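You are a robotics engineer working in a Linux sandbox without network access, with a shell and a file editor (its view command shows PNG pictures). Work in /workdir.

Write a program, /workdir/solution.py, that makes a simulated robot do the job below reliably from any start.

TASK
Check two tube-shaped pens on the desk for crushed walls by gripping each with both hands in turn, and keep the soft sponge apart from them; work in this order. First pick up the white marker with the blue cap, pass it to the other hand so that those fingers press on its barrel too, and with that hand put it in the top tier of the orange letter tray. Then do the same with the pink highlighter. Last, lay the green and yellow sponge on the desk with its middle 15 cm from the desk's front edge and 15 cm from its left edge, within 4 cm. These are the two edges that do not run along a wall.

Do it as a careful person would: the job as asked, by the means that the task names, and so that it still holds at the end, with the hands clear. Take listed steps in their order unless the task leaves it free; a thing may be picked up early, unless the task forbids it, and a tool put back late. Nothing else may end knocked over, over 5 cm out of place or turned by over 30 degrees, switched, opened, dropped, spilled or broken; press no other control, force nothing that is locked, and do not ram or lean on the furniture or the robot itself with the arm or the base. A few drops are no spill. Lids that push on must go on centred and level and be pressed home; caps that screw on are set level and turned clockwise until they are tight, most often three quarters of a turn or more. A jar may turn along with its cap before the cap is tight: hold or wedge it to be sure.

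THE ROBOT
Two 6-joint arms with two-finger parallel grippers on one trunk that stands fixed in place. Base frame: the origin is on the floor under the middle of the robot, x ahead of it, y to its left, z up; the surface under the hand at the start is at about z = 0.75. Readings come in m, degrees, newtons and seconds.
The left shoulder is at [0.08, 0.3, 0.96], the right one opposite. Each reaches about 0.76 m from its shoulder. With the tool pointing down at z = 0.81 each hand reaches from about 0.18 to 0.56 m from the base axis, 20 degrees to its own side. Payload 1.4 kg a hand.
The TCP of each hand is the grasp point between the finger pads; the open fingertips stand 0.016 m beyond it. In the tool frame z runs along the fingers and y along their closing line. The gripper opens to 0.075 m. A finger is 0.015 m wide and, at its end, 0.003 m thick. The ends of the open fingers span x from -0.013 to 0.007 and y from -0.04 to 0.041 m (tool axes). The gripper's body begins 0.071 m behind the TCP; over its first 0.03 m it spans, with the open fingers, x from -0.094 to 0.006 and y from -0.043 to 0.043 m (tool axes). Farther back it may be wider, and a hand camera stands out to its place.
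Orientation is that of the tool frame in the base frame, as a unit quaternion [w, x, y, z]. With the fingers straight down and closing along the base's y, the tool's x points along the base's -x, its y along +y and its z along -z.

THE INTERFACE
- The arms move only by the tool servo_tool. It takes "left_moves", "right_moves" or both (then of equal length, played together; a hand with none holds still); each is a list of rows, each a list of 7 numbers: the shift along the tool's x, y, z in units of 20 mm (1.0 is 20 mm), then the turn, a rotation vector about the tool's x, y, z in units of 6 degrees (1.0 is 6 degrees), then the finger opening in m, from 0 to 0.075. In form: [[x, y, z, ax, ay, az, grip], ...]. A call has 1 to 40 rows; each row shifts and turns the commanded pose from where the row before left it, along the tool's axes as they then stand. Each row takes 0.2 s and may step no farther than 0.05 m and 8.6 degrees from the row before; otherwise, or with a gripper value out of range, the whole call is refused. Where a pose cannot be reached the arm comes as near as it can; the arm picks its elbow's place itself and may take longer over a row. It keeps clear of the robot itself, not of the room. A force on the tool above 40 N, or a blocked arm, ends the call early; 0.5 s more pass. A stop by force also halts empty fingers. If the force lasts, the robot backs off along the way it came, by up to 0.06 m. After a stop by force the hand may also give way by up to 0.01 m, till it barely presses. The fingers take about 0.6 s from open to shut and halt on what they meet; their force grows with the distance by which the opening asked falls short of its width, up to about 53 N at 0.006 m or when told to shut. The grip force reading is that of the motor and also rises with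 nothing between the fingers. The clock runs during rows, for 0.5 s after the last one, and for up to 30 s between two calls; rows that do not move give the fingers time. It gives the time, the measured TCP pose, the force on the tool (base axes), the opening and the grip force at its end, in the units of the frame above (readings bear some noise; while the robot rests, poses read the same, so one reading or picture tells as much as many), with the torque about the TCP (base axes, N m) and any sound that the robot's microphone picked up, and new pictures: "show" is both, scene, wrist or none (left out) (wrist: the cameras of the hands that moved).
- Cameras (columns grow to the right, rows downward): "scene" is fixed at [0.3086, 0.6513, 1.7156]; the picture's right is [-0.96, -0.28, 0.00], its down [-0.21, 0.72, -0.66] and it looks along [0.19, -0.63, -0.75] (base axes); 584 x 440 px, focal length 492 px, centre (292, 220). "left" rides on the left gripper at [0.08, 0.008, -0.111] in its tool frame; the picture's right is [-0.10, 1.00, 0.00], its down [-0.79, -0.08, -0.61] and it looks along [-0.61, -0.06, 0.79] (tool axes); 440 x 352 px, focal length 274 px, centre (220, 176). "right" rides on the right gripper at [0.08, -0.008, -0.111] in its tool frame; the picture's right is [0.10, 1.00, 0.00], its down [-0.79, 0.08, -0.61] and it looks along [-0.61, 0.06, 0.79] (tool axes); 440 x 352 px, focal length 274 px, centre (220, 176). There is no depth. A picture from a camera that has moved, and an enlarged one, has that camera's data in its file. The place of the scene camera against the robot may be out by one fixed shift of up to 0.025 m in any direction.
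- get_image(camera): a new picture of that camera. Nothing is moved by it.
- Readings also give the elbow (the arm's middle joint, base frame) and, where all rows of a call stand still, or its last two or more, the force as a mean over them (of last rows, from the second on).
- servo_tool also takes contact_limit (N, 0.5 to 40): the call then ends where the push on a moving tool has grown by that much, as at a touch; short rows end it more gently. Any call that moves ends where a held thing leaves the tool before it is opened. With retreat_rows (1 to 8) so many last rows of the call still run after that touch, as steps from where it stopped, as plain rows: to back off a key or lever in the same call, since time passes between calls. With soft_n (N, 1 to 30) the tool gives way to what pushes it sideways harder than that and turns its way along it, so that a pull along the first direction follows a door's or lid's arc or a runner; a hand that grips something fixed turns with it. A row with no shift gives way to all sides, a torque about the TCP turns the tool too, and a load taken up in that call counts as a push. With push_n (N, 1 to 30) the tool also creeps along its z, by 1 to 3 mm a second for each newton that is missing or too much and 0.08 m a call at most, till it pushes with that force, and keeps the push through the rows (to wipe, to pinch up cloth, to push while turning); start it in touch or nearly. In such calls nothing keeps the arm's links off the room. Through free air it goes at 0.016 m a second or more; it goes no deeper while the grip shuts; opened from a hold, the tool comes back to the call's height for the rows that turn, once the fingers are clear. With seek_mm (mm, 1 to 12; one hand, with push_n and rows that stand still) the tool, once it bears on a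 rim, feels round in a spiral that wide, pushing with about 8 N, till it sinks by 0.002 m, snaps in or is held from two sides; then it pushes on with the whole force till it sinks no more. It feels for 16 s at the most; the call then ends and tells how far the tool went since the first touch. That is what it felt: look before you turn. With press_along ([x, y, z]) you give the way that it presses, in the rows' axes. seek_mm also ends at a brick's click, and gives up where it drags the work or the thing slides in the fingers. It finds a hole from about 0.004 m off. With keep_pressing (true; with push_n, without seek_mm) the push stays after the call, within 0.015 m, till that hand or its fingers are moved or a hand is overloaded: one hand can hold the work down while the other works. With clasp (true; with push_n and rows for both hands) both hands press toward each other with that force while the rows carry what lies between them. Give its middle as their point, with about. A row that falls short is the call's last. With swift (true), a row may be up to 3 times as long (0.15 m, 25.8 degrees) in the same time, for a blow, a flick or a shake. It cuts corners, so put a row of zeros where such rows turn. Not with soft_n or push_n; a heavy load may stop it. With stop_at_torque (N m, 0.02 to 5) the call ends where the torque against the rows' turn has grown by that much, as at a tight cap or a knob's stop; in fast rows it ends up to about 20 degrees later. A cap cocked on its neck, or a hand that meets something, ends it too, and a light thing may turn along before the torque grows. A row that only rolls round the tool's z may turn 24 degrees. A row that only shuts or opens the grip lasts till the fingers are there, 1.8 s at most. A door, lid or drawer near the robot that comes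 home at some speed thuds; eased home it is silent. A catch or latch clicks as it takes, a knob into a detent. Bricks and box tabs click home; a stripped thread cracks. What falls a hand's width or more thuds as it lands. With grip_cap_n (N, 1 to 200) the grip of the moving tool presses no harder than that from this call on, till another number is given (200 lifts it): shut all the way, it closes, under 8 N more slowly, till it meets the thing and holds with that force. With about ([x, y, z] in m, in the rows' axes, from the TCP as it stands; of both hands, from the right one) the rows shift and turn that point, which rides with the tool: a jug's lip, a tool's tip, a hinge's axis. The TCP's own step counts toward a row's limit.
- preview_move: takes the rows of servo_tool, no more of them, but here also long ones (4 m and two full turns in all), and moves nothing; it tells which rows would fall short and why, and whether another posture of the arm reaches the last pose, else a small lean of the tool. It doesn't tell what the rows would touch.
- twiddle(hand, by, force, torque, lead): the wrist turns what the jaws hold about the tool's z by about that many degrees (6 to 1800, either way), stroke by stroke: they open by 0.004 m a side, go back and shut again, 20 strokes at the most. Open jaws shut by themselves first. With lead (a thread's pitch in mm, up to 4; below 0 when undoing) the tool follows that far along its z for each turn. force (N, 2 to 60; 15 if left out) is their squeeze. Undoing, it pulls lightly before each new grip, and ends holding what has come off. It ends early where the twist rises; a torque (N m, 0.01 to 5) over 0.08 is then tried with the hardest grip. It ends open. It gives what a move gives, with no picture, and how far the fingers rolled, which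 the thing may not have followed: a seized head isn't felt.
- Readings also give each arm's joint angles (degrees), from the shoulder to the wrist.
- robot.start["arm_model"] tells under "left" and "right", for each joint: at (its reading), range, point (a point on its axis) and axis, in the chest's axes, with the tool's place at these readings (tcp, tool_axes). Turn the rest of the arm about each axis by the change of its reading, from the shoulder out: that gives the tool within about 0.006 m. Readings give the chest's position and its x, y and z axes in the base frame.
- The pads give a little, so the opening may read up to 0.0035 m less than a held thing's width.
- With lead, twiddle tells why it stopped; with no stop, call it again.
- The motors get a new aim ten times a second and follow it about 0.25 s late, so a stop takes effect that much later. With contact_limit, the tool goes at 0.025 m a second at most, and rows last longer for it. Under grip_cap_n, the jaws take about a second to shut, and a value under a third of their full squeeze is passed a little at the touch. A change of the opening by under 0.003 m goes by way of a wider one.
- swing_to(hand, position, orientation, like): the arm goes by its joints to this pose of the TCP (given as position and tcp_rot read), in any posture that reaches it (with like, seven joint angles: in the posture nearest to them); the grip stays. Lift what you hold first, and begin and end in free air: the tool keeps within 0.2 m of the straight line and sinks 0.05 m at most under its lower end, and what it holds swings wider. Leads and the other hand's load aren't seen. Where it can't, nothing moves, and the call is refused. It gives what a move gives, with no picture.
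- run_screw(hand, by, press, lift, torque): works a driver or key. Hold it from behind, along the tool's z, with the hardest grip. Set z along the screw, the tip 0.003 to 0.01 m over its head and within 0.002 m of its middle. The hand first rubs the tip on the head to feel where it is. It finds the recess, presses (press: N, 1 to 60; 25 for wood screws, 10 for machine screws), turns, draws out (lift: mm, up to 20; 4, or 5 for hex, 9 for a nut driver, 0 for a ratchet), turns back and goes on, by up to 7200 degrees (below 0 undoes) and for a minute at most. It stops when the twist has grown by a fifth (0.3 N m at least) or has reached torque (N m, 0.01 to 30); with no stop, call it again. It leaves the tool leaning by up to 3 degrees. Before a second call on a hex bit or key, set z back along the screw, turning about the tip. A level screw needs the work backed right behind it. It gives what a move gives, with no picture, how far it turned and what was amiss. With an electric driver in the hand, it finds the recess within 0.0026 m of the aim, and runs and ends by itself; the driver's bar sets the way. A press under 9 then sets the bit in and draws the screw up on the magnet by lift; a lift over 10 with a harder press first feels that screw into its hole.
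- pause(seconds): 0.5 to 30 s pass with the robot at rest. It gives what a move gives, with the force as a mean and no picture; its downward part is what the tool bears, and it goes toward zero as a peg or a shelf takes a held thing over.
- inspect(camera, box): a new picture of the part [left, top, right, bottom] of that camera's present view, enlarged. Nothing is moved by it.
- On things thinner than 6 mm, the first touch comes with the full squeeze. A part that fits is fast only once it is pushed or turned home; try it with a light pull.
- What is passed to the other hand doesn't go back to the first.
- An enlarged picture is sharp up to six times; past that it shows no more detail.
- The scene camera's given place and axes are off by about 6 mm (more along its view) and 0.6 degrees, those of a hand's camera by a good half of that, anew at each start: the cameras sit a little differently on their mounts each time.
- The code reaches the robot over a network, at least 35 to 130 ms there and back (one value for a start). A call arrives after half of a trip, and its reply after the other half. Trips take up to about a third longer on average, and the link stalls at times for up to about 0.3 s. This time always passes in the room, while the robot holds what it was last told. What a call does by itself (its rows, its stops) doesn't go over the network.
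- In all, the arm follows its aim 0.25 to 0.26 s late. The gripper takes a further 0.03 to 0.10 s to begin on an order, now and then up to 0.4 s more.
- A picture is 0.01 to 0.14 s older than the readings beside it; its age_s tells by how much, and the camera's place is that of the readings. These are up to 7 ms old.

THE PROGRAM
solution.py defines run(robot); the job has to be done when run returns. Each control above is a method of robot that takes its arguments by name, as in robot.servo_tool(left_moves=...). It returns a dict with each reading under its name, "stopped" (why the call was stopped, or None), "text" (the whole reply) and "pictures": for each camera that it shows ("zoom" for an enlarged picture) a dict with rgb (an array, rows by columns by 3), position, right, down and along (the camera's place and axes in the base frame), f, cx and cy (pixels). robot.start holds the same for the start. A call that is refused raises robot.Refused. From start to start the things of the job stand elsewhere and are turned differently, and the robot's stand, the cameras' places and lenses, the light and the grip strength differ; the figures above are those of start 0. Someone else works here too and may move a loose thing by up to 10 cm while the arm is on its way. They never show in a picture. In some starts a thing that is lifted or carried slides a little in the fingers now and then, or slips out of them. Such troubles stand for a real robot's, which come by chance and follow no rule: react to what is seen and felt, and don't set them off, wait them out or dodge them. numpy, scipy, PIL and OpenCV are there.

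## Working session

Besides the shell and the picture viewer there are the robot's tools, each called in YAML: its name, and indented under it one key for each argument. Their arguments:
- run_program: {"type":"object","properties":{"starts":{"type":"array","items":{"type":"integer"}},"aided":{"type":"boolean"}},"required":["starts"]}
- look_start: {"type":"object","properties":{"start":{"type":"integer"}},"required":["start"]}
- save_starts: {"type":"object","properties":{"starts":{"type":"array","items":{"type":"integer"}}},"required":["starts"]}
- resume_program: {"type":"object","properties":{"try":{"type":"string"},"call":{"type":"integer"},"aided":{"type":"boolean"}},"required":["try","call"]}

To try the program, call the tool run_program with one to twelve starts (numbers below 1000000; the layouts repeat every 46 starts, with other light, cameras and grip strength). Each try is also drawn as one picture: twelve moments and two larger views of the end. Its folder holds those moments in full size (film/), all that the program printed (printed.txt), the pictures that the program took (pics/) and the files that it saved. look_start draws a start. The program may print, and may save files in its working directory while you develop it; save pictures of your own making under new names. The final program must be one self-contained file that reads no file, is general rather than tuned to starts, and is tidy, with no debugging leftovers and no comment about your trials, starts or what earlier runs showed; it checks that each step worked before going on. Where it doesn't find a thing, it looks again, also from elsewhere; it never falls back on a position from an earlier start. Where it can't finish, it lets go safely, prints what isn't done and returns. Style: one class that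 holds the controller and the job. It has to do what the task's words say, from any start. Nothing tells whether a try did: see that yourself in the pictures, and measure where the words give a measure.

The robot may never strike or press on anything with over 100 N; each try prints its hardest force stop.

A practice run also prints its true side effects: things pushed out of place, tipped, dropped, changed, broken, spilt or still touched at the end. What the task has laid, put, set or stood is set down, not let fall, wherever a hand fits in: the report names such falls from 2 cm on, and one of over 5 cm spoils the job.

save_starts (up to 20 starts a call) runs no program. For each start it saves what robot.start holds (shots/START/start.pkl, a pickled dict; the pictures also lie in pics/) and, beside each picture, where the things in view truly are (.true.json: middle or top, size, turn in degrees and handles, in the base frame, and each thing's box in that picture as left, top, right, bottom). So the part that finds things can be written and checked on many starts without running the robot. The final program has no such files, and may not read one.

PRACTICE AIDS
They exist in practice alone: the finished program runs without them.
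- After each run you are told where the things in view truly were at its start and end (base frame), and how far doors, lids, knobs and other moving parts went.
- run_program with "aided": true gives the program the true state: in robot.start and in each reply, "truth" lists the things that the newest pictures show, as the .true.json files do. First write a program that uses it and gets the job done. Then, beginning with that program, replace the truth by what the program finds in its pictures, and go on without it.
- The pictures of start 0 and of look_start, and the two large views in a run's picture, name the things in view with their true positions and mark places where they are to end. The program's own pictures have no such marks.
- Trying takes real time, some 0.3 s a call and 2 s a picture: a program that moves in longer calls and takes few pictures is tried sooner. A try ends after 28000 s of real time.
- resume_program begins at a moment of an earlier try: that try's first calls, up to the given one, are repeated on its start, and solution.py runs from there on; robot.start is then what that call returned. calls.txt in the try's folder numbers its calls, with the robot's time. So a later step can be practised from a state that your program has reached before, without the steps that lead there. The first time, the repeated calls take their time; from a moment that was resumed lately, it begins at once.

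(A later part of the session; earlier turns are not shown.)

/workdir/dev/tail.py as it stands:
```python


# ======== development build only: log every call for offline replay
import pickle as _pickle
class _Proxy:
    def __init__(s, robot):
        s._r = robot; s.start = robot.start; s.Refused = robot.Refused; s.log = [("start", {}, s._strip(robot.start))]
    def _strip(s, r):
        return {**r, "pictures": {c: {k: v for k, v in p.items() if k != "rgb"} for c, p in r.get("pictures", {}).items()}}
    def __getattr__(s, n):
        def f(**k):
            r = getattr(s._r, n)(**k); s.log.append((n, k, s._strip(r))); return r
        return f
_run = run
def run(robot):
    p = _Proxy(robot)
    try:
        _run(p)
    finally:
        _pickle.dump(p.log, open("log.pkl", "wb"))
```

```bash
cd /workdir && ls && ls src dev runs | head -100 && wc -l src/* && cat dev/build.sh && cat src/a_head.py
```

```text
dev
pics
runs
shots
solution.py
src
start0
v
dev:
base.py
build.sh
draw.py
geo.py
kin.py
lag.py
mont.py
ortho.py
replay.py
t1.py
t10.py
t2.py
t3.py
t4.py
t5.py
t6.py
t7.py
t8.py
t9.py
tab.py
tail.py

runs:
002_start1
005_start0
006_start26
007_start17
007_start22
007_start24
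007_start33
007_start41
007_start44
007_start5
007_start53
007_start54
007_start55
008_start0
009_start0
010_start0
011_start0
011_start1
011_start3

src:
a_head.py
b_robot.py
c_vision.py
d_job.py
  163 src/a_head.py
  137 src/b_robot.py
  285 src/c_vision.py
  451 src/d_job.py
 1036 total
#!/bin/bash
cd /workdir
cat src/a_head.py src/b_robot.py src/c_vision.py src/d_job.py > solution.py
[ "$1" = final ] || cat dev/tail.py $2 >> solution.py
python -c "import ast;ast.parse(open('solution.py').read())"
"""Pass two pens from hand to hand into a letter tray's top tier, then lay a sponge aside.

Lengths are in metres and angles in degrees. A pose is a 4 x 4 matrix, in the base
frame unless it is named otherwise; the geometry helpers also take stacks of poses.
"""
from types import SimpleNamespace

import cv2
import numpy as np
from numpy.linalg import inv, norm
from scipy.spatial.distance import cdist
from scipy.spatial.transform import Rotation


# ---------------------------------------------------------------- geometry

def shift(x=0.0, y=0.0, z=0.0):
    offset = np.stack(np.broadcast_arrays(x, y, z), -1)
    pose = np.tile(np.eye(4), offset.shape[:-1] + (1, 1))
    pose[..., :3, 3] = offset
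    return pose


def turn(axis, angle):
    i, j = {"x": (1, 2), "y": (2, 0), "z": (0, 1)}[axis]
    angle = np.radians(angle)
    pose = np.tile(np.eye(4), np.shape(angle) + (1, 1))
    pose[..., i, i] = pose[..., j, j] = np.cos(angle)
    pose[..., j, i], pose[..., i, j] = np.sin(angle), -np.sin(angle)
    return pose


def from_vector(vector):
    """The pose given by a shift and a rotation vector."""
    pose = shift(*vector[:3])
    pose[:3, :3] = cv2.Rodrigues(np.radians(vector[3:]))[0]
    return pose


def to_vector(pose):
    return np.r_[pose[:3, 3], Rotation.from_matrix(pose[:3, :3]).as_rotvec(degrees=True)]


def near(pose, other, distance, angle):
    miss = to_vector(inv(pose) @ other)
    return norm(miss[:3]) < distance and norm(miss[3:]) < angle


def between(poses, step):
    """Poses that lead straight from each of these to the next, a step or 8 degrees at a time."""
    path = []
    for start, end in zip(poses, poses[1:]):
        way = to_vector(inv(start) @ end)
        count = int(max(norm(way[:3]) / step, norm(way[3:]) / 8)) + 1
        path += [start @ from_vector(way * (k + 1) / count) for k in range(count)]
    return path


def origin(pose):
    return pose[..., :3, 3]


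def heading(pose):
    return np.degrees(np.arctan2(pose[..., 1, 0], pose[..., 0, 0]))


def levelled(pose):
    return shift(*origin(pose)) @ turn("z", heading(pose))


def carry(pose, points):
    """Points given in a frame, expressed in that frame's parent."""
    return points @ np.swapaxes(pose[..., :3, :3], -1, -2) + pose[..., None, :3, 3]


def grid(*axes):
    """Every combination of the given values, one flat array for each axis."""
    return [a.ravel() for a in np.meshgrid(*axes, indexing="ij")]


def ramp(value, zero, one):
    return np.clip((value - zero) / (one - zero), 0, 1)


def box_distance(points, half):
    beyond = np.abs(points) - half
    return norm(np.maximum(beyond, 0), axis=-1) + np.minimum(beyond.max(-1), 0)


def tube(*rings):
    """Corner points of a round body along x, from (x, radius) pairs."""
    around = np.linspace(0, 2 * np.pi, 24, endpoint=False)
    return np.array([[x, r * np.cos(a), r * np.sin(a)] for x, r in rings for a in around])


def slab(half_x, half_y, bottom, top, radius):
    """Corner points of a level block with rounded upright edges."""
    around = np.radians(np.arange(7.5, 360, 15))
    rim = np.c_[np.cos(around), np.sin(around)]
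    rim = np.sign(rim) * [half_x - radius, half_y - radius] + radius * rim
    return np.array([[x, y, z] for x, y in rim for z in (bottom, top)])


# -------------------------------------------------------------- the things

DESK_Z = 0.75
SPONGE_FROM_EDGES = 0.15

# The tray's frame: the middle of the top tier's floor, x from the open front to the back.
TIER_HALF = np.array([0.178, 0.127])
TIER_WALL = 0.063
TIER_RAMP = 0.05
TIER_STEP = np.array([0.075, 0.0, 0.089])
TIER = np.array([[x, y, z] for y in (-TIER_HALF[1], TIER_HALF[1]) for x, z in (
    (-TIER_HALF[0], -0.003), (-TIER_HALF[0], 0.005), (TIER_RAMP - TIER_HALF[0], TIER_WALL),
    (TIER_HALF[0], TIER_WALL), (TIER_HALF[0], -0.003))])

# Each thing is a set of convex, coloured parts and is told by its key colour. "rest" is the
# height of its frame over what it lies on. A pen's x runs from its tail to its cap, and
# "holds" are two places on its barrel that leave room for both hands.
THINGS = {
    "marker": SimpleNamespace(
        key="blue", rest=0.009, half=(0.0675, 0.009, 0.009), holds=(-0.041, 0.003), parts=[
            (tube((-0.0675, 0.0083), (-0.0585, 0.0083)), "blue"),
            (tube((-0.0585, 0.0086), (0.0222, 0.0086)), "white"),
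            (tube((0.0222, 0.0088), (0.059, 0.0085), (0.065, 0.0065), (0.0675, 0.003)), "blue")]),
    "highlighter": SimpleNamespace(
        key="pink", rest=0.0083, half=(0.061, 0.0085, 0.0085), holds=(-0.038, 0.003), parts=[
            (tube((-0.061, 0.008), (-0.052, 0.008)), "white"),
            (tube((-0.052, 0.008), (0.017, 0.008)), "pink"),
            (tube((0.017, 0.0083), (0.0198, 0.0083)), "white"),
            (tube((0.0198, 0.0084), (0.057, 0.0084), (0.061, 0.006)), "pink")]),
    "sponge": SimpleNamespace(
        key="green", rest=0.016, half=(0.045, 0.03, 0.016), parts=[
            (slab(0.045, 0.03, -0.016, 0.008, 0.008), "yellow"),
            (slab(0.045, 0.03, 0.008, 0.016, 0.008), "green")]),
    "tray": SimpleNamespace(
        key="orange", rest=0.184, parts=[(TIER - k * TIER_STEP, "orange") for k in range(3)]),
}
PENS = ("marker", "highlighter")


def boxes(name, pose):
    """A thing as boxes to keep clear of: (pose, half size, whether things are laid on it)."""
    if name == "desk":
        return [(pose @ shift(z=-1), (9, 9, 1), True)]
    if name != "tray":
        return [(pose, THINGS[name].half, False)]
    (x, y), z = TIER_HALF, TIER_WALL / 2
    slope = turn("y", -np.degrees(np.arctan2(TIER_WALL, TIER_RAMP)))
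    parts = [(shift(z=-0.002), (x, y, 0.002), True), (shift(x, 0, z), (0.002, y, z), False)]
    for side in (0.002 - y, y - 0.002):
        parts += [(shift(TIER_RAMP / 2, side, z), (x - TIER_RAMP / 2, 0.003, z), False),
                  (shift(TIER_RAMP / 2 - x, side, z) @ slope, (0.04, 0.003, 0.004), False)]
    return [(pose @ shift(*-tier * TIER_STEP) @ part, half, bears)
            for tier in range(3) for part, half, bears in parts]


def filling(name):
    """Rows of x, y, z and radius of spheres that fill a pen or the sponge."""
    x, y, radius = THINGS[name].half
    return np.array([[u, v, 0, radius] for u in np.linspace(radius - x, x - radius, 9)
                     for v in {radius - y, y - radius}])
```

```bash
cd /workdir && cat src/b_robot.py
```

```text
# --------------------------------------------------------------- the robot

SIDE = {"left": 1, "right": -1}
OPEN = 0.075
DOWN = np.diag([-1.0, 1.0, -1.0, 1.0])
WRIST = np.array([-0.0436, 0.0, -0.1665])
UPPER_ARM, FOREARM, WRIST_LINK, SHOULDER_OFFSET = 0.264, 0.2523, 0.074, 0.02
# Joints: swing, shoulder, elbow (0 when stretched), wrist pitch, wrist yaw, roll.
JOINT_LOW = np.array([-140, -85, 16, -74, -88, -118])
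JOINT_HIGH = np.array([140, 118, 160, 101, 88, 118])
JOINT_LAG = np.array([0.2, 0.85, 0.55, 0.45, 0.25, 0.4])
# A finger's sections: z, where it begins in x (it ends at FINGER_FRONT), its thickness.
FINGER = ((0.016, -0.005, 0.003), (0.006, -0.013, 0.005), (-0.006, -0.022, 0.008),
          (-0.018, -0.033, 0.013), (-0.031, -0.044, 0.02), (-0.042, -0.059, 0.027),
          (-0.05, -0.093, 0.027), (-0.062, -0.093, 0.027))
FINGER_FRONT = 0.007
TRUNK = [(shift(0.01, 0, 0.83), (0.11, 0.42, 0.07), False),
         (shift(0, 0, 1.3), (0.05, 0.05, 0.45), False)]


def read_pose(reading, hand):
    w, x, y, z = reading[hand + "_tcp_rot"]
    pose = shift(*reading[hand + "_position"])
    pose[:3, :3] = Rotation.from_quat([x, y, z, w]).as_matrix()
    return pose


def arm_base(hand):
    return np.array([0.06, 0.3 * SIDE[hand], 0.96])


def joints_for(hand, pose):
    """The joint angles that give a tool pose; out of reach, the elbow comes out as 0."""
    x, y, z = np.moveaxis(carry(pose, WRIST[None])[..., 0, :] - arm_base(hand), -1, 0)
    swing = np.degrees(np.arctan2(y, x))
    local = turn("z", -swing) @ pose
    lean = np.pi - np.arctan2(local[..., 0, 2], -local[..., 2, 2])
    local = turn("y", -np.degrees(lean)) @ local
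    yaw = np.arctan2(-local[..., 1, 2], local[..., 2, 2])
    roll = np.arctan2(-local[..., 0, 1], local[..., 0, 0])
    out = np.hypot(x, y) - SHOULDER_OFFSET - WRIST_LINK * np.sin(lean)
    up = z - WRIST_LINK * np.cos(lean)
    elbow = np.arccos(np.clip((out ** 2 + up ** 2 - UPPER_ARM ** 2 - FOREARM ** 2)
                              / (2 * UPPER_ARM * FOREARM), -1, 1))
    shoulder = np.arctan2(out, up) - np.arctan2(FOREARM * np.sin(elbow),
                                                UPPER_ARM + FOREARM * np.cos(elbow))
    angles = np.degrees([shoulder, elbow, lean - shoulder - elbow, yaw, roll])
    return np.stack([swing, *angles], -1)


def link_poses(hand, joints):
    """The frames of upper arm, forearm, wrist link and tool."""
    q = np.moveaxis(np.asarray(joints, float), -1, 0)
    upper = shift(*arm_base(hand)) @ turn("z", q[0]) @ shift(SHOULDER_OFFSET) @ turn("y", q[1])
    fore = upper @ shift(z=UPPER_ARM) @ turn("y", q[2])
    wrist = fore @ shift(z=FOREARM) @ turn("y", q[3])
    tool = wrist @ shift(z=WRIST_LINK) @ turn("x", q[4]) @ turn("z", q[5]) @ shift(*-WRIST)
    return upper, fore, wrist, tool


def pose_for(hand, joints):
    return link_poses(hand, joints)[-1]


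def joint_room(hand, pose):
    """How many degrees the joint nearest to an end of its range has left."""
    joints = joints_for(hand, pose)
    return np.minimum(joints - JOINT_LOW, JOINT_HIGH - joints).min(-1)


def hand_spheres(hand, width):
    """Rows of x, y, z and radius that cover fingers, gripper and camera, in the tool's frame."""
    rows = []
    for z, back, thick in FINGER:
        radius = min(thick / 2, 0.006)
        count = int((FINGER_FRONT - back) / 0.014) + 2
        for x in np.linspace(back + radius, FINGER_FRONT - radius, count):
            rows += [[x, side * (width / 2 + y), z - radius, radius]
                     for side in (-1, 1) for y in {radius, thick - radius}]
    rows += [[x, y, -0.073, 0.012] for x in np.linspace(-0.083, -0.005, 5)
             for y in np.linspace(-0.032, 0.032, 4)]
    rows += [[WRIST[0], 0, z, 0.031] for z in np.arange(-0.1, -0.19, -0.02)]
    rows += [[x, 0.008 * SIDE[hand], -0.12, 0.008] for x in np.arange(-0.01, 0.075, 0.013)]
    return np.array(rows + [[0.088, 0.008 * SIDE[hand], -0.12, 0.018]])


def arm_spheres(hand, pose, width):
    """Centres and radii of spheres that cover a whole arm with its tool at a pose."""
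    upper, fore, wrist, _ = link_poses(hand, joints_for(hand, pose))
    groups = [
        (pose, hand_spheres(hand, width)),
        (wrist, np.array([[0, 0, 0, 0.046], [-0.03, 0, 0.035, 0.036],
                          [-0.06, 0, WRIST_LINK, 0.042]])),
        (fore, np.array([[-0.015, 0, z, 0.045] for z in np.linspace(0.02, 0.21, 6)])),
        (upper, np.array([[0, 0, z, 0.04] for z in np.linspace(0, UPPER_ARM, 7)]))]
    return (np.concatenate([carry(frame, rows[:, :3]) for frame, rows in groups], -2),
            np.concatenate([rows[:, 3] for _, rows in groups]))



def grasp(pitch, depth):
    """The tool's pose on a thing that lies along x, with the fingertips a depth under its axis.

    With a pitch, the fingers point ahead along x and the camera comes down behind them.
    """
    angle = np.radians(pitch)
    past = (depth - 0.009 * np.sin(angle)) / np.cos(angle)
    return turn("y", -pitch) @ DOWN @ shift(0.002, 0, past - FINGER[0][0])


def grasps(name, use):
    """Tool poses on a lying thing, in its own frame, that suit a use; and a cost for each.

    To give a pen, the hand leaves its tail free. To put it in the tray, the fingers point
    along it. Merely to move a thing, any grip will do.
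    """
    thing = THINGS[name]
    pitches = np.arange(0, 46, 5)
    depth = min(thing.rest - 0.001, 0.011)
    if use == "give":
        flip, pitch = np.transpose([(0, 0), (0, 8), (0, 15), (180, 15), (180, 22), (180, 30),
                                    (180, 38), (180, 45)])
        along, cost = thing.holds[1], 3e-4 * np.abs(pitch - flip / 6)
    elif use == "put":
        flip, pitch = grid([0, 180], [40, 46])
        along, cost = np.where(flip, *thing.holds[::-1]), 5e-5 * flip - 3e-3 * pitch
    else:
        span = thing.half[0] - (0.03 if name == "sponge" else 0.015)
        along, flip, pitch = grid(np.linspace(-span, span, 7), [0, 180], pitches)
        cost = 0.01 * np.abs(along) / span + 2e-4 * pitch
    return shift(along) @ turn("z", flip) @ grasp(pitch, depth), cost


def parked(hand, swing):
    """The tool's pose with the arm folded up and swung out to its side."""
    return pose_for(hand, [swing * SIDE[hand], -34, 100, 69, 0, 0])
```

```bash
cd /workdir && cat src/c_vision.py
```

```text
# ------------------------------------------------------------------ vision

NOTHING = SimpleNamespace(pose=None, score=0.0, shown=0.0)


def camera_pose(picture):
    pose = shift(*picture["position"])
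    axes = np.c_[picture["right"], picture["down"], picture["along"]]
    pose[:3, :3] = Rotation.from_matrix(axes).as_matrix()
    return pose


def chroma(rgb):
    """Red and blue against green, as logarithms, and the brightness."""
    smooth = cv2.GaussianBlur(rgb.astype(np.float32), (0, 0), 0.8)
    log = np.log(smooth + 5)
    return log[..., 0] - log[..., 1], log[..., 2] - log[..., 1], smooth.max(-1)


def colour_cast(rgb):
    """The chroma of what is grey in a picture."""
    red, blue, bright = chroma(rgb)
    cast = np.zeros(2)
    for spread in (0.2, 0.1):
        grey = (np.hypot(red - cast[0], blue - cast[1]) < spread) & (bright > 20)
        cast = np.array([np.median(red[grey]), np.median(blue[grey])])
    return cast


def make_view(picture, pose, cast):
    """A picture as maps of how much each pixel shows each colour, with its camera."""
    red, blue, bright = chroma(picture["rgb"])
    red, blue = red - np.float32(cast[0]), blue - np.float32(cast[1])
    grey = ramp(np.hypot(red, blue), 0.28, 0.14)
    lit = ramp(bright / np.percentile(bright, 80), 0.4, 0.6)
    warm = ramp(red, -0.05, 0.03)
    colours = {
        "blue": ramp(0.87 * blue - 0.5 * red, 0.2, 0.34) * ramp(red, 0.04, -0.04)
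        * ramp(blue, 0.05, 0.15),
        "pink": ramp(red + 0.5 * blue, 0.17, 0.31) * ramp(blue, -0.25, -0.15)
        * ramp(blue - red, 0.1, 0.0),
        "green": ramp(-red, 0.08, 0.24) * ramp(-blue, 0.04, 0.14),
        "orange": np.maximum(ramp(-blue, 0.52, 0.66) * warm,
                             ramp(red, 0.22, 0.28) * ramp(-blue, 0.2, 0.3)),
        "wood": ramp(-blue, 0.14, 0.26) * warm,
        "white": grey * lit,
    }
    # Where blue blurs into a warm ground it turns grey, which takes a pixel off its outline.
    colours["blue"] = cv2.dilate(colours["blue"], cv2.getStructuringElement(cv2.MORPH_CROSS, (3, 3)))
    vivid = np.maximum.reduce([colours[thing.key] for thing in THINGS.values()]
                              + [ramp(-blue, 0.3, 0.38)])
    return SimpleNamespace(
        pose=pose, f=picture["f"], centre=np.array([picture["cx"], picture["cy"]]),
        size=np.array(bright.shape[::-1]), colours=colours, grey=grey, bright=bright,
        clear=np.maximum(lit, vivid))


def project(view, points):
    local = carry(inv(view.pose), np.atleast_2d(points))
    return local[..., :2] / np.maximum(local[..., 2:], 0.01) * view.f + view.centre


def on_level(view, pixels, z):
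    """Where the rays through the pixels meet the level plane at height z."""
    pixels = np.atleast_2d(pixels)
    rays = np.c_[(pixels - view.centre) / view.f, np.ones(len(pixels))] @ view.pose[:3, :3].T
    eye = origin(view.pose)
    return eye + rays * (z - eye[2]) / np.minimum(rays[:, 2:], -1e-3)


def outline_points(name):
    return np.vstack([points for points, _ in THINGS[name].parts])


def crop(view, name, pose, margin, most=200):
    """The part of a view round a thing, at most so many pixels wide; None if out of sight."""
    pixels = project(view, carry(pose, outline_points(name)))
    pad = margin * view.f / norm(origin(pose) - origin(view.pose)) + 3
    low = np.clip(pixels.min(0) - pad, 0, view.size).astype(int)
    high = np.clip(pixels.max(0) + pad, 0, view.size).astype(int)
    step = max(1, int(np.ceil((high - low).max() / most)))
    size = (high - low) // step
    if size.min() < 4:
        return None
    high = low + size * step

    def cut(image):
        part = image[low[1]:high[1], low[0]:high[0]].astype(np.float32)
        return cv2.resize(part, tuple(size), interpolation=cv2.INTER_AREA)

    return SimpleNamespace(
        pose=view.pose, f=view.f / step, centre=(view.centre - low) / step, size=size,
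        key=cut(view.colours[THINGS[name].key]), white=cut(view.colours["white"]),
        clear=cut(view.clear))


def render(view, name, pose, fine=3):
    """How a thing would cover a view: its key-coloured and its white parts."""
    thing = THINGS[name]
    eye = origin(inv(pose) @ view.pose)
    image = np.zeros((view.size[1] * fine, view.size[0] * fine, 2), np.uint8)
    for points, colour in sorted(
            thing.parts, key=lambda p: -norm(eye - np.clip(eye, p[0].min(0), p[0].max(0)))):
        pixels = np.clip(project(view, carry(pose, points)) * fine - 0.5, -30000, 30000)
        hull = cv2.convexHull(np.round(pixels * 16).astype(np.int32))
        ink = (255 * (colour == thing.key), 255 * (colour == "white"))
        cv2.fillConvexPoly(image, hull, ink, shift=4)
    image = cv2.resize(image, tuple(view.size), interpolation=cv2.INTER_AREA)
    return cv2.split(image.astype(np.float32) / 255)


def match(part, name, pose):
    """How well a pose explains a cropped view (0 to 1), and how much of the thing shows."""
    key, white = render(part, name, pose)
    agree = (np.minimum(key, part.key) * part.clear).sum()
    score = agree / ((np.maximum(key, part.key) * part.clear).sum() + 1)
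    pale = (white * part.white * part.clear).sum()
    whiteness = (pale + 1) / ((white * part.clear).sum() + 1)
    share = ramp(white.sum() / (key.sum() + 1), -0.2, 1.5)
    return SimpleNamespace(pose=pose, score=score * (1 - share * (1 - whiteness)),
                           shown=(agree + 0.5 * pale) / (key.sum() + 0.5 * white.sum() + 1))


def fit(view, name, pose, doubt, blurs=(0.008, 0.003, 0.001)):
    """Move a pose till the thing's model lies on its picture.

    doubt tells how far the pose may be off, along and about the thing's own axes.
    """
    doubt = np.array(doubt, float)
    free = np.flatnonzero(doubt)
    offset = np.zeros(6)
    reach = norm(outline_points(name), axis=1).max()
    for blur in blurs:
        part = crop(view, name, pose @ from_vector(offset), 3 * blur + 0.003,
                    220 if blur == blurs[-1] else 110)
        if part is None:
            return NOTHING
        pixel = norm(origin(pose) - origin(view.pose)) / part.f
        sigma = max(blur / pixel, 0.8)
        weight = np.sqrt(25 * sigma / np.sqrt(part.key.sum() + 25))
        probes = max(0.7, 0.3 * sigma) * pixel * np.repeat([1, np.degrees(1.5 / reach)], 3)

        def residual(vector):
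            key, white = render(part, name, pose @ from_vector(vector))
            wrong = np.dstack([key - part.key, 0.4 * white * (1 - part.white)])
            wrong = cv2.GaussianBlur(wrong * part.clear[..., None], (0, 0), sigma)
            return np.r_[weight * wrong.ravel(), vector[free] / doubt[free]]

        now = residual(offset)
        for _ in range(8):
            slopes = np.array([(residual(offset + probe) - residual(offset - probe)) / 2
                               for probe in np.diag(probes)[free]])
            steps = np.linalg.solve(slopes @ slopes.T, -slopes @ now)
            trials = [offset + gain * steps @ np.diag(probes)[free] for gain in (0.4, 1, 2)]
            results = [residual(trial) for trial in trials]
            best = int(np.argmin([norm(result) for result in results]))
            if norm(results[best]) >= norm(now):
                break
            offset, now = trials[best], results[best]
            if np.abs(steps).max() < 0.3:
                break
    return match(part, name, pose @ from_vector(offset))


def track(view, name, pose, doubt):
    """Like fit, but where the model may begin well beside the thing's picture."""
    offsets = np.random.default_rng(0).normal(size=(250, 6)) * doubt
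    part = crop(view, name, pose, 2.5 * max(doubt[:3]), 150)
    if part is None:
        return NOTHING

    def worth(found):
        if found.pose is None:
            return 0.0
        strain = to_vector(inv(pose) @ found.pose) / np.maximum(doubt, 1e-3)
        return merit(found) / (1 + 0.015 * strain @ strain)

    guesses = sorted((match(part, name, pose @ from_vector(o)) for o in offsets), key=worth)
    starts = [pose] + [guess.pose for guess in guesses[-2:]]
    return max((fit(view, name, start, doubt, (0.003, 0.001)) for start in starts), key=worth)


def search(view, name, tray=None):
    """The best match for a thing lying on the desk or, if its pose is given, in the tray."""
    thing = THINGS[name]
    mask = (view.colours[thing.key] > 0.5).astype(np.uint8)
    _, _, stats, middles = cv2.connectedComponentsWithStats(mask)
    anchors = [points.mean(0) for points, colour in thing.parts if colour == thing.key]
    reach = norm(outline_points(name), axis=1).max()
    blobs = []
    for area, pixel in zip(stats[1:, cv2.CC_STAT_AREA], middles[1:] + 0.5):
        if area >= 6:
            z = thing.rest + ground(view, pixel, thing.rest, tray)
            place = on_level(view, pixel, z)[0]
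            size = np.sqrt(area) * norm(place - origin(view.pose)) / view.f
            if size > 0.1 * reach and place[0] > 0.05 and norm(place[:2]) < 1.2:
                blobs.append((size, pixel, z))
    guesses = []
    for _, pixel, z in sorted(blobs, key=lambda blob: -blob[0])[:5]:
        for anchor in np.unique([*anchors, np.mean(anchors, 0)], axis=0):
            place = on_level(view, pixel, z + anchor[2])[0]
            poses = shift(*place) @ turn("z", np.arange(0, 360, 12)) @ shift(*-anchor)
            part = crop(view, name, shift(*place), 1.8 * reach, 120)
            if part is not None:
                guesses += sorted((match(part, name, pose) for pose in poses), key=merit)[-2:]
    fits = [fit(view, name, guess.pose, (reach, reach, 0, 0, 0, 30), (0.07 * reach, 0.015 * reach))
            for guess in sorted(guesses, key=merit)[-4:]]
    return max(fits, key=merit, default=NOTHING)


def ground(view, pixel, rest, tray):
    """The height of what a thing seen at a pixel lies on: a tier's floor or the desk."""
    for tier in range(0 if tray is None else 3):
        floor = tray @ shift(*-tier * TIER_STEP)
        place = carry(inv(floor), on_level(view, pixel, floor[2, 3] + rest))[0]
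        if view.pose[2, 3] > floor[2, 3] + rest and (np.abs(place[:2]) < TIER_HALF).all():
            return floor[2, 3]
    return DESK_Z


def merit(found):
    return found.score * found.shown ** 0.3


def search_desk(views, near, angles):
    """The desk's free corner, with x along its front edge and y along its left edge.

    It is the right angle, open away from the robot, that takes in all the wood seen round
    a point on the desk and as little else as may be. Near views count for more than far ones.
    """
    cell, count = 0.005, 220
    x, y = grid(*[(np.arange(count) - count // 2) * cell] * 2)
    points = np.c_[near[0] + x, near[1] + y, np.full(x.shape, DESK_Z)]
    evidence = np.full((count, count), -0.01, np.float32)
    for view in views:
        covers = np.maximum.reduce([view.colours[thing.key] for thing in THINGS.values()])
        bare = view.clear * (1 - cv2.dilate(covers, np.ones((5, 5), np.uint8)))
        votes = ((1.3 * view.colours["wood"] - 0.3) * bare).astype(np.float32)
        pixels = project(view, points).astype(np.float32).reshape(count, count, 2)
        weights = norm(points - origin(view.pose), axis=1) ** -3 * (np.hypot(x, y) < 0.54)
        evidence += cv2.remap(votes, pixels, None, cv2.INTER_LINEAR) * weights.reshape(count, -1)
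    corners = []
    for angle in angles:
        spin = cv2.getRotationMatrix2D((count // 2, count // 2), -angle, 1)
        sums = cv2.warpAffine(evidence, spin, (count, count))[::-1, ::-1].cumsum(0).cumsum(1)
        at = count - 1 - count // 2 - np.array(np.unravel_index(sums.argmax(), sums.shape))
        corner = shift(near[0], near[1], DESK_Z) @ turn("z", angle) @ shift(*at * cell)
        corners.append((sums.max(), corner))
    return max(corners, key=lambda corner: corner[0])[1]


def true_mount(view):
    """A hand camera's pose on its tool, corrected by where it shows the open fingertips.

    The view's pose is the given mount. Returns None where the tips don't stand out.
    """
    tips = np.array([[0.0064, -0.039, 0.014], [0.0064, 0.039, 0.014]])
    half = int(0.075 * view.f)
    rows = []
    for left, top in project(view, tips).astype(int) - half:
        window = view.bright[top:top + 2 * half, left:left + 2 * half]
        dark = window < (np.percentile(window[-3:], 15) + np.median(window[:half])) / 2
        dark = cv2.morphologyEx(dark.astype(np.uint8), cv2.MORPH_OPEN, np.ones((3, 3), np.uint8))
        _, labels = cv2.connectedComponents(dark)
        ys, xs = np.nonzero(labels == np.bincount(labels[-1], minlength=2)[1:].argmax() + 1)
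        if not len(ys) or ys.min() == 0:
            return None
        pixel = [left + xs[ys < ys.min() + 0.011 * view.f].mean() + 0.5, top + ys.min()]
        rows.append(np.c_[np.eye(2), (view.centre - pixel) / view.f])
    misses = np.concatenate([row @ tip for row, tip in zip(rows, carry(inv(view.pose), tips))])
    offset = np.linalg.lstsq(np.vstack(rows), misses, rcond=None)[0]
    if norm(np.vstack(rows) @ offset - misses) > 0.0012 or norm(offset) > 0.016:
        return None
    return view.pose @ shift(*offset)


def hide(view, centres, radii):
    """Mark the grey pixels within these spheres as telling nothing of what lies behind."""
    mask = np.zeros(view.clear.shape, np.uint8)
    depths = carry(inv(view.pose), centres)[:, 2]
    for (x, y), depth, radius in zip(project(view, centres), depths, radii):
        if depth > radius:
            cv2.circle(mask, (int(x), int(y)), int(radius * view.f / depth), 1, -1)
    view.clear = view.clear * (1 - mask * view.grey)
```

```bash
cd /workdir && sed -n 1,330p src/d_job.py
```

```text
# ------------------------------------------------------------------ the job

ATTEMPTS = 3
SURE = 0.5
PEN_OPENING, TAKE_OPENING, RELEASE_OPENING, SPONGE_SQUEEZE = 0.04, 0.05, 0.034, 0.053
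TAKE = grasp(66, 0.015)
# The taking hand on its way to a pen's tail: looking from above, behind the tail, on it.
TAKE_STAGES = np.array([shift(-0.045, 0, 0.06) @ grasp(46, 0.015), shift(-0.05) @ TAKE, TAKE])


class PenCheck:
    """The controller and the job. A step that fails raises RuntimeError and is tried again."""

    def __init__(self, robot):
        self.robot = robot
        self.reading = robot.start
        self.aim = {hand: self.pose(hand) for hand in SIDE}
        self.opening = dict.fromkeys(SIDE, OPEN)
        pictures = robot.start["pictures"]
        self.cast = {hand: colour_cast(pictures[hand]["rgb"][-28:, 150:300]) for hand in SIDE}
        self.cast["scene"] = colour_cast(pictures["scene"]["rgb"])
        self.mount = {hand: inv(self.pose(hand)) @ camera_pose(pictures[hand]) for hand in SIDE}
        self.unchecked = set(SIDE)
        self.scene = make_view(pictures["scene"], camera_pose(pictures["scene"]), self.cast["scene"])
        self.where = {"desk": shift(z=DESK_Z)}
        self.giver = self.taker = None
        self.load = None
        self.passed = set()

    def run(self):
        self.survey()
        for pen in PENS:
            self.persist(self.check_pen, pen)
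        self.persist(self.measure_desk)
        self.persist(self.lay_sponge)
        for hand in SIDE:
            self.stand_aside(hand)

    def persist(self, step, *arguments):
        for attempt in range(ATTEMPTS):
            try:
                if self.load:
                    self.check_load()
                return step(*arguments)
            except RuntimeError as trouble:
                print(f"{step.__name__}: {trouble}")
                if attempt == ATTEMPTS - 1:
                    raise

    # Steps

    def survey(self):
        for hand in SIDE:
            self.check_mount(hand, self.robot.start)
            self.line(hand, parked(hand, 0), step=0.03)
        for hand in SIDE:
            self.stand_aside(hand)
        tray = self.find("tray")
        self.taker, self.giver = ("left", "right") if tray[1, 3] > 0 else ("right", "left")
        view = self.view("scene")
        self.place_desk([view])
        for name in (*PENS, "sponge"):
            found = search(view, name, tray)
            if merit(found) > SURE:
                self.where[name] = found.pose

    def check_pen(self, pen):
        if self.load is None:
            self.find(pen)
            self.pick(pen, self.giver, "give")
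        if self.load.hand == self.giver:
            self.hand_over(pen)
        self.put_in_tray(pen)
        self.find(pen)

    def measure_desk(self):
        views = [self.view("scene")]
        for _ in range(3):
            desk = self.where["desk"]
            for point in carry(desk, np.array([[0.22, 0.01, 0], [0.01, 0.22, 0]])):
                views += self.views_over(point)
            self.place_desk(views)
            goal = shift(SPONGE_FROM_EDGES, SPONGE_FROM_EDGES)
            if near(desk @ goal, self.where["desk"] @ goal, 0.04, 8):
                return
        raise RuntimeError("the desk's edges weren't found")

    def lay_sponge(self):
        if self.load is None:
            self.find("sponge")
            self.pick("sponge", self.giver, "move")
        goal = shift(SPONGE_FROM_EDGES, SPONGE_FROM_EDGES)
        self.set_down("desk", goal @ turn("z", np.arange(0, 360, 10)), 0.0)
        self.find("sponge")

    def pick(self, name, hand, use):
        """Come down on a thing in stages, looking at each; grip it and lift it."""
        width = OPEN if name == "sponge" else PEN_OPENING
        grips, costs = grasps(name, use)
        heights = (0.075, 0.015 + 1.6 * THINGS[name].rest, 0.0)
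        chosen, stage = None, None
        for _ in range(10):
            scores = self.rate(hand, self.where[name] @ grips, width, name) - costs
            chosen = self.choose(scores, chosen, f"grip the {name}")
            goal = self.where[name] @ grips[chosen]
            if stage is None or not near(self.pose(hand), shift(z=heights[stage]) @ goal,
                                         0.016 + 0.3 * heights[stage], 15):
                stage = 0
                self.rise(hand, goal[2, 3] + 0.05)
                self.opening[hand] = OPEN
                self.travel(hand, shift(z=heights[0]) @ goal)
            elif stage == 0:
                stage = 1
                self.opening[hand] = width
                self.settle(hand, shift(z=heights[1]) @ goal)
            elif stage == 1:
                stage = 2
                self.settle(hand, shift(z=-0.004) @ goal, step=0.004)
            else:
                break
            view = self.view(hand)
            found = fit(view, name, self.where[name], (0.02, 0.02, 0.003, 0, 2, 15))
            if merit(found) < 0.7 or stage == 0:
                found = max(found, search(view, name, self.where["tray"]), key=merit)
            if merit(found) < SURE:
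                self.rise(hand, goal[2, 3] + 0.05)
                raise RuntimeError(f"the {name} isn't under the hand")
            self.where[name] = levelled(found.pose)
        self.grip(hand, SPONGE_SQUEEZE if name == "sponge" else 0.0)
        self.load = SimpleNamespace(name=name, hand=hand, pose=inv(grips[chosen]))
        del self.where[name]
        self.rise(hand, self.pose(hand)[2, 3] + 0.04)
        self.check_load()
        self.align_scene()

    def hand_over(self, pen):
        giver, taker = self.giver, self.taker
        give, hold = self.plan_handover(pen)
        self.travel(giver, give)
        self.check_load()
        seen = self.pose(giver) @ self.load.pose
        self.opening[taker] = OPEN
        self.travel(taker, seen @ hold @ TAKE_STAGES[0])
        for stage, doubt in zip(TAKE_STAGES[[1, 2, 2]], (0.015, 0.007, 0.004)):
            found = track(self.view(taker), pen, seen, doubt * np.array([0.5, 1, 1, 0, 400, 400]))
            if merit(found) > SURE:
                seen = found.pose
            self.opening[taker] = TAKE_OPENING
            self.settle(taker, seen @ hold @ stage, tries=2)
        self.grip(taker, 0.0)
        if not 0.01 < self.width(taker) < 0.021:
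            self.grip(taker, TAKE_OPENING)
            self.line(taker, seen @ hold @ TAKE_STAGES[1])
            raise RuntimeError("the second hand missed the pen")
        self.load = SimpleNamespace(name=pen, hand=taker, pose=inv(shift(hold[0, 3]) @ TAKE))
        self.passed.add(pen)
        self.grip(giver, PEN_OPENING)
        self.line(giver, self.aim[giver] @ shift(z=-0.06))
        self.check_load()
        self.stand_aside(giver)

    def put_in_tray(self, pen):
        u, v, yaw, roll = grid(np.arange(-0.13, -0.04, 0.01), np.arange(-0.06, 0.061, 0.01),
                               np.arange(-90, 31, 10), np.arange(-30, 31, 15))
        grip = origin(inv(self.load.pose))[0]
        outward = 0 if self.load.pose[2, 0] > 0 else 180
        places = shift(u, v) @ turn("z", yaw + outward) @ turn("x", roll) @ shift(-grip)
        front = carry(places, filling(pen)[:, :3])[..., 0].min(1) + TIER_HALF[0]
        lane = 0.025 if pen == PENS[1] else -0.025
        costs = 2e-4 * np.abs(roll) + 1e-4 * np.abs(yaw) - 0.5 * np.minimum(front, 0.05) + 0.3 * np.abs(v - lane)
        self.set_down("tray", places, costs)

    def set_down(self, support, places, costs):
        """Lay the load at the best of some places, given in the frame of the desk or the tray."""
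        hand, name = self.load.hand, self.load.name
        width = OPEN if name == "sponge" else RELEASE_OPENING
        chosen = None
        for _ in range(4):
            tools = self.where[support] @ places @ inv(self.load.pose)
            tools = shift(z=self.where[support][2, 3] - self.lowest(hand, tools, width)) @ tools
            scores = self.rate(hand, tools, width, lift=0.04) - costs
            arrived = chosen is not None
            chosen = self.choose(scores, chosen, f"set the {name} down")
            above = shift(z=0.035) @ tools[chosen]
            if arrived and near(self.pose(hand), above, 0.025, 10):
                break
            self.travel(hand, above)
            self.check_load()
            if support == "tray":
                self.align_scene()
                self.find("tray")
        self.settle(hand, shift(z=-0.01) @ above, step=0.006)
        self.settle(hand, shift(z=-0.008) @ tools[chosen], step=0.004)
        self.where[name] = levelled(self.pose(hand) @ self.load.pose)
        self.load = None
        self.grip(hand, width)
        self.rise(hand, self.pose(hand)[2, 3] + 0.045)
        self.view(hand)
        self.stand_aside(hand)

    # Seeing

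    def check_mount(self, hand, reply):
        if hand in self.unchecked and self.width(hand) > OPEN - 0.0005:
            mount = true_mount(make_view(reply["pictures"][hand], self.mount[hand], self.cast[hand]))
            if mount is not None:
                self.mount[hand] = mount
                self.unchecked.remove(hand)

    def view(self, camera, name=None, pose=None):
        """A new view; given a thing and its pose, the scene's is enlarged round it."""
        if name is None:
            reply = self.robot.get_image(camera=camera)
            self.check_mount(camera, reply)
            picture = reply["pictures"][camera]
        else:
            pixels = project(self.scene, carry(pose, outline_points(name)))
            box = np.r_[np.clip(pixels.min(0) - 40, 0, self.scene.size - 40),
                        np.clip(pixels.max(0) + 40, 40, self.scene.size)]
            reply = self.robot.inspect(camera=camera, box=box.astype(int).tolist())
            picture = reply["pictures"]["zoom"]
        if camera != "scene":
            return make_view(picture, self.pose(camera) @ self.mount[camera], self.cast[camera])
        view = make_view(picture, self.scene.pose, self.cast[camera])
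        for hand in SIDE:
            centres, radii = arm_spheres(hand, self.pose(hand), self.width(hand))
            hide(view, centres[radii > 0.03], radii[radii > 0.03] + 0.02)
        return view

    def views_over(self, point):
        """The view of a hand that hovers over a point, in a list; empty if neither hand can."""
        yaw, pitch = grid(np.arange(-180, 180, 15), [0, 15, 30, 45])
        poses = shift(*point) @ turn("z", yaw) @ shift(-0.001 * pitch, 0, 0.085) @ grasp(pitch, 0.01)
        scores = {hand: self.rate(hand, poses, OPEN, lift=0.0) - 4e-4 * pitch for hand in SIDE}
        hand = max((self.giver, self.taker), key=lambda hand: scores[hand].max())
        if scores[hand].max() == -np.inf:
            return []
        self.travel(hand, poses[scores[hand].argmax()])
        return [self.view(hand)]

    def find(self, name):
        tray = None if name == "tray" else self.where["tray"]
        for look in range(2):
            if look:
                for hand in SIDE:
                    self.stand_aside(hand)
            found = search(self.view("scene"), name, tray)
            if name != "tray" and merit(found) > SURE / 2:
                found = search(self.view("scene", name, found.pose), name, tray)
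            if merit(found) > SURE:
                self.where[name] = found.pose
                return found.pose
        raise RuntimeError(f"the {name} wasn't found")

    def place_desk(self, views):
        """Find the desk's free corner; the tray's open side tells which edge is the front."""
        angles = heading(self.where["tray"]) - np.arange(55, 126)
        self.where["desk"] = search_desk(views, (0.35, -0.1), angles)

    def check_load(self):
        """Make sure that the load is still held, and see how it lies in the fingers now."""
        load = self.load
        tool = self.pose(load.hand)
        found = fit(self.view(load.hand), load.name, tool @ load.pose, (0.01, 0.001, 0.004, 0, 8, 1))
        if self.width(load.hand) < 0.008:
            self.load = None
            raise RuntimeError(f"the {load.name} isn't in the hand")
        if merit(found) > SURE:
            load.pose = inv(tool) @ found.pose

    def align_scene(self):
        """Shift the scene camera, and what it saw, so that it shows the load where the hand is."""
        name = self.load.name
        held = levelled(self.pose(self.load.hand) @ self.load.pose)
        found = track(self.view("scene", name, held), name, held, (0.014, 0.014, 0, 0, 0, 4))
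        if found.score > 0.6 and found.shown > 0.4:
            correction = shift(*origin(held) - origin(found.pose))
            self.scene.pose = correction @ self.scene.pose
            self.where["tray"] = correction @ self.where["tray"]

    # Planning

    def plan_handover(self, pen):
        """Where the first hand offers the pen, and the second hand's hold in the pen's frame."""
        giver, taker = self.giver, self.taker
        x, y, z, yaw, roll, apart = grid(
            [0.36, 0.42], [-0.2, -0.12, 0.0, 0.1], [0.81, 0.84, 0.88], np.arange(-180, 180, 15),
            np.arange(-75, 76, 15), [-100, -80, 80, 100])
        pens = shift(x, y, z) @ turn("z", yaw) @ turn("x", roll)
        holds = shift(THINGS[pen].holds[0]) @ turn("x", apart)
        gives = pens @ inv(self.load.pose)
        takes = (pens @ holds)[:, None] @ TAKE_STAGES
        room = np.minimum.reduce([joint_room(giver, gives), joint_room(giver, gives @ shift(z=-0.06)),
                                  joint_room(taker, takes).min(1)])
        inside = origin(inv(self.where["desk"]) @ pens)[:, :2].min(1)
        bonus = 4e-4 * np.minimum(room, 25) + 0.1 * np.minimum(inside, 0.15) - 0.1 * z
        scores = np.full(len(pens), -np.inf)
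        for i in sorted(np.flatnonzero(room > 10), key=lambda i: -bonus[i]):
            if bonus[i] + 0.022 > scores.max():
                gap = min(self.clearance(giver, gives[i:i + 1], PEN_OPENING)[0] - 0.01,
                          self.clearance(taker, takes[i], TAKE_OPENING, other=parked(giver, 70)).min() - 0.015,
                          self.clearance(taker, takes[i], TAKE_OPENING, other=gives[i]).min())
                if gap > 0.005:
                    scores[i] = bonus[i] + min(gap, 0.022)
        best = self.choose(scores, None, f"pass the {pen}")
        return gives[best], holds[best]

    def choose(self, scores, earlier, purpose):
        """The index of the best score, or the earlier choice if that is nearly as good."""
        if scores.max() == -np.inf:
            raise RuntimeError(f"no way to {purpose}")
        if earlier is not None and scores[earlier] > scores.max() - 0.006:
            return earlier
        return scores.argmax()

    def lowest(self, hand, poses, width):
        """The height of the lowest point of fingertips and load, for each tool pose."""
        rows = filling(self.load.name)
        tips = hand_spheres(hand, width)
        rows = np.r_[np.c_[carry(self.load.pose, rows[:, :3]), rows[:, 3]], tips[tips[:, 2] > 0]]
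        return (carry(poses, rows[:, :3])[..., 2] - rows[:, 3]).min(-1)

    def clearance(self, hand, poses, width, skip=None, give=0.0, other=None):
        """How near an arm and its load come to anything, for each tool pose.

        skip names a thing to leave out. Fingertips and load count as farther from the desk and
        the tray's floors by give. other is the other hand's pose, if not its present one.
        """
```

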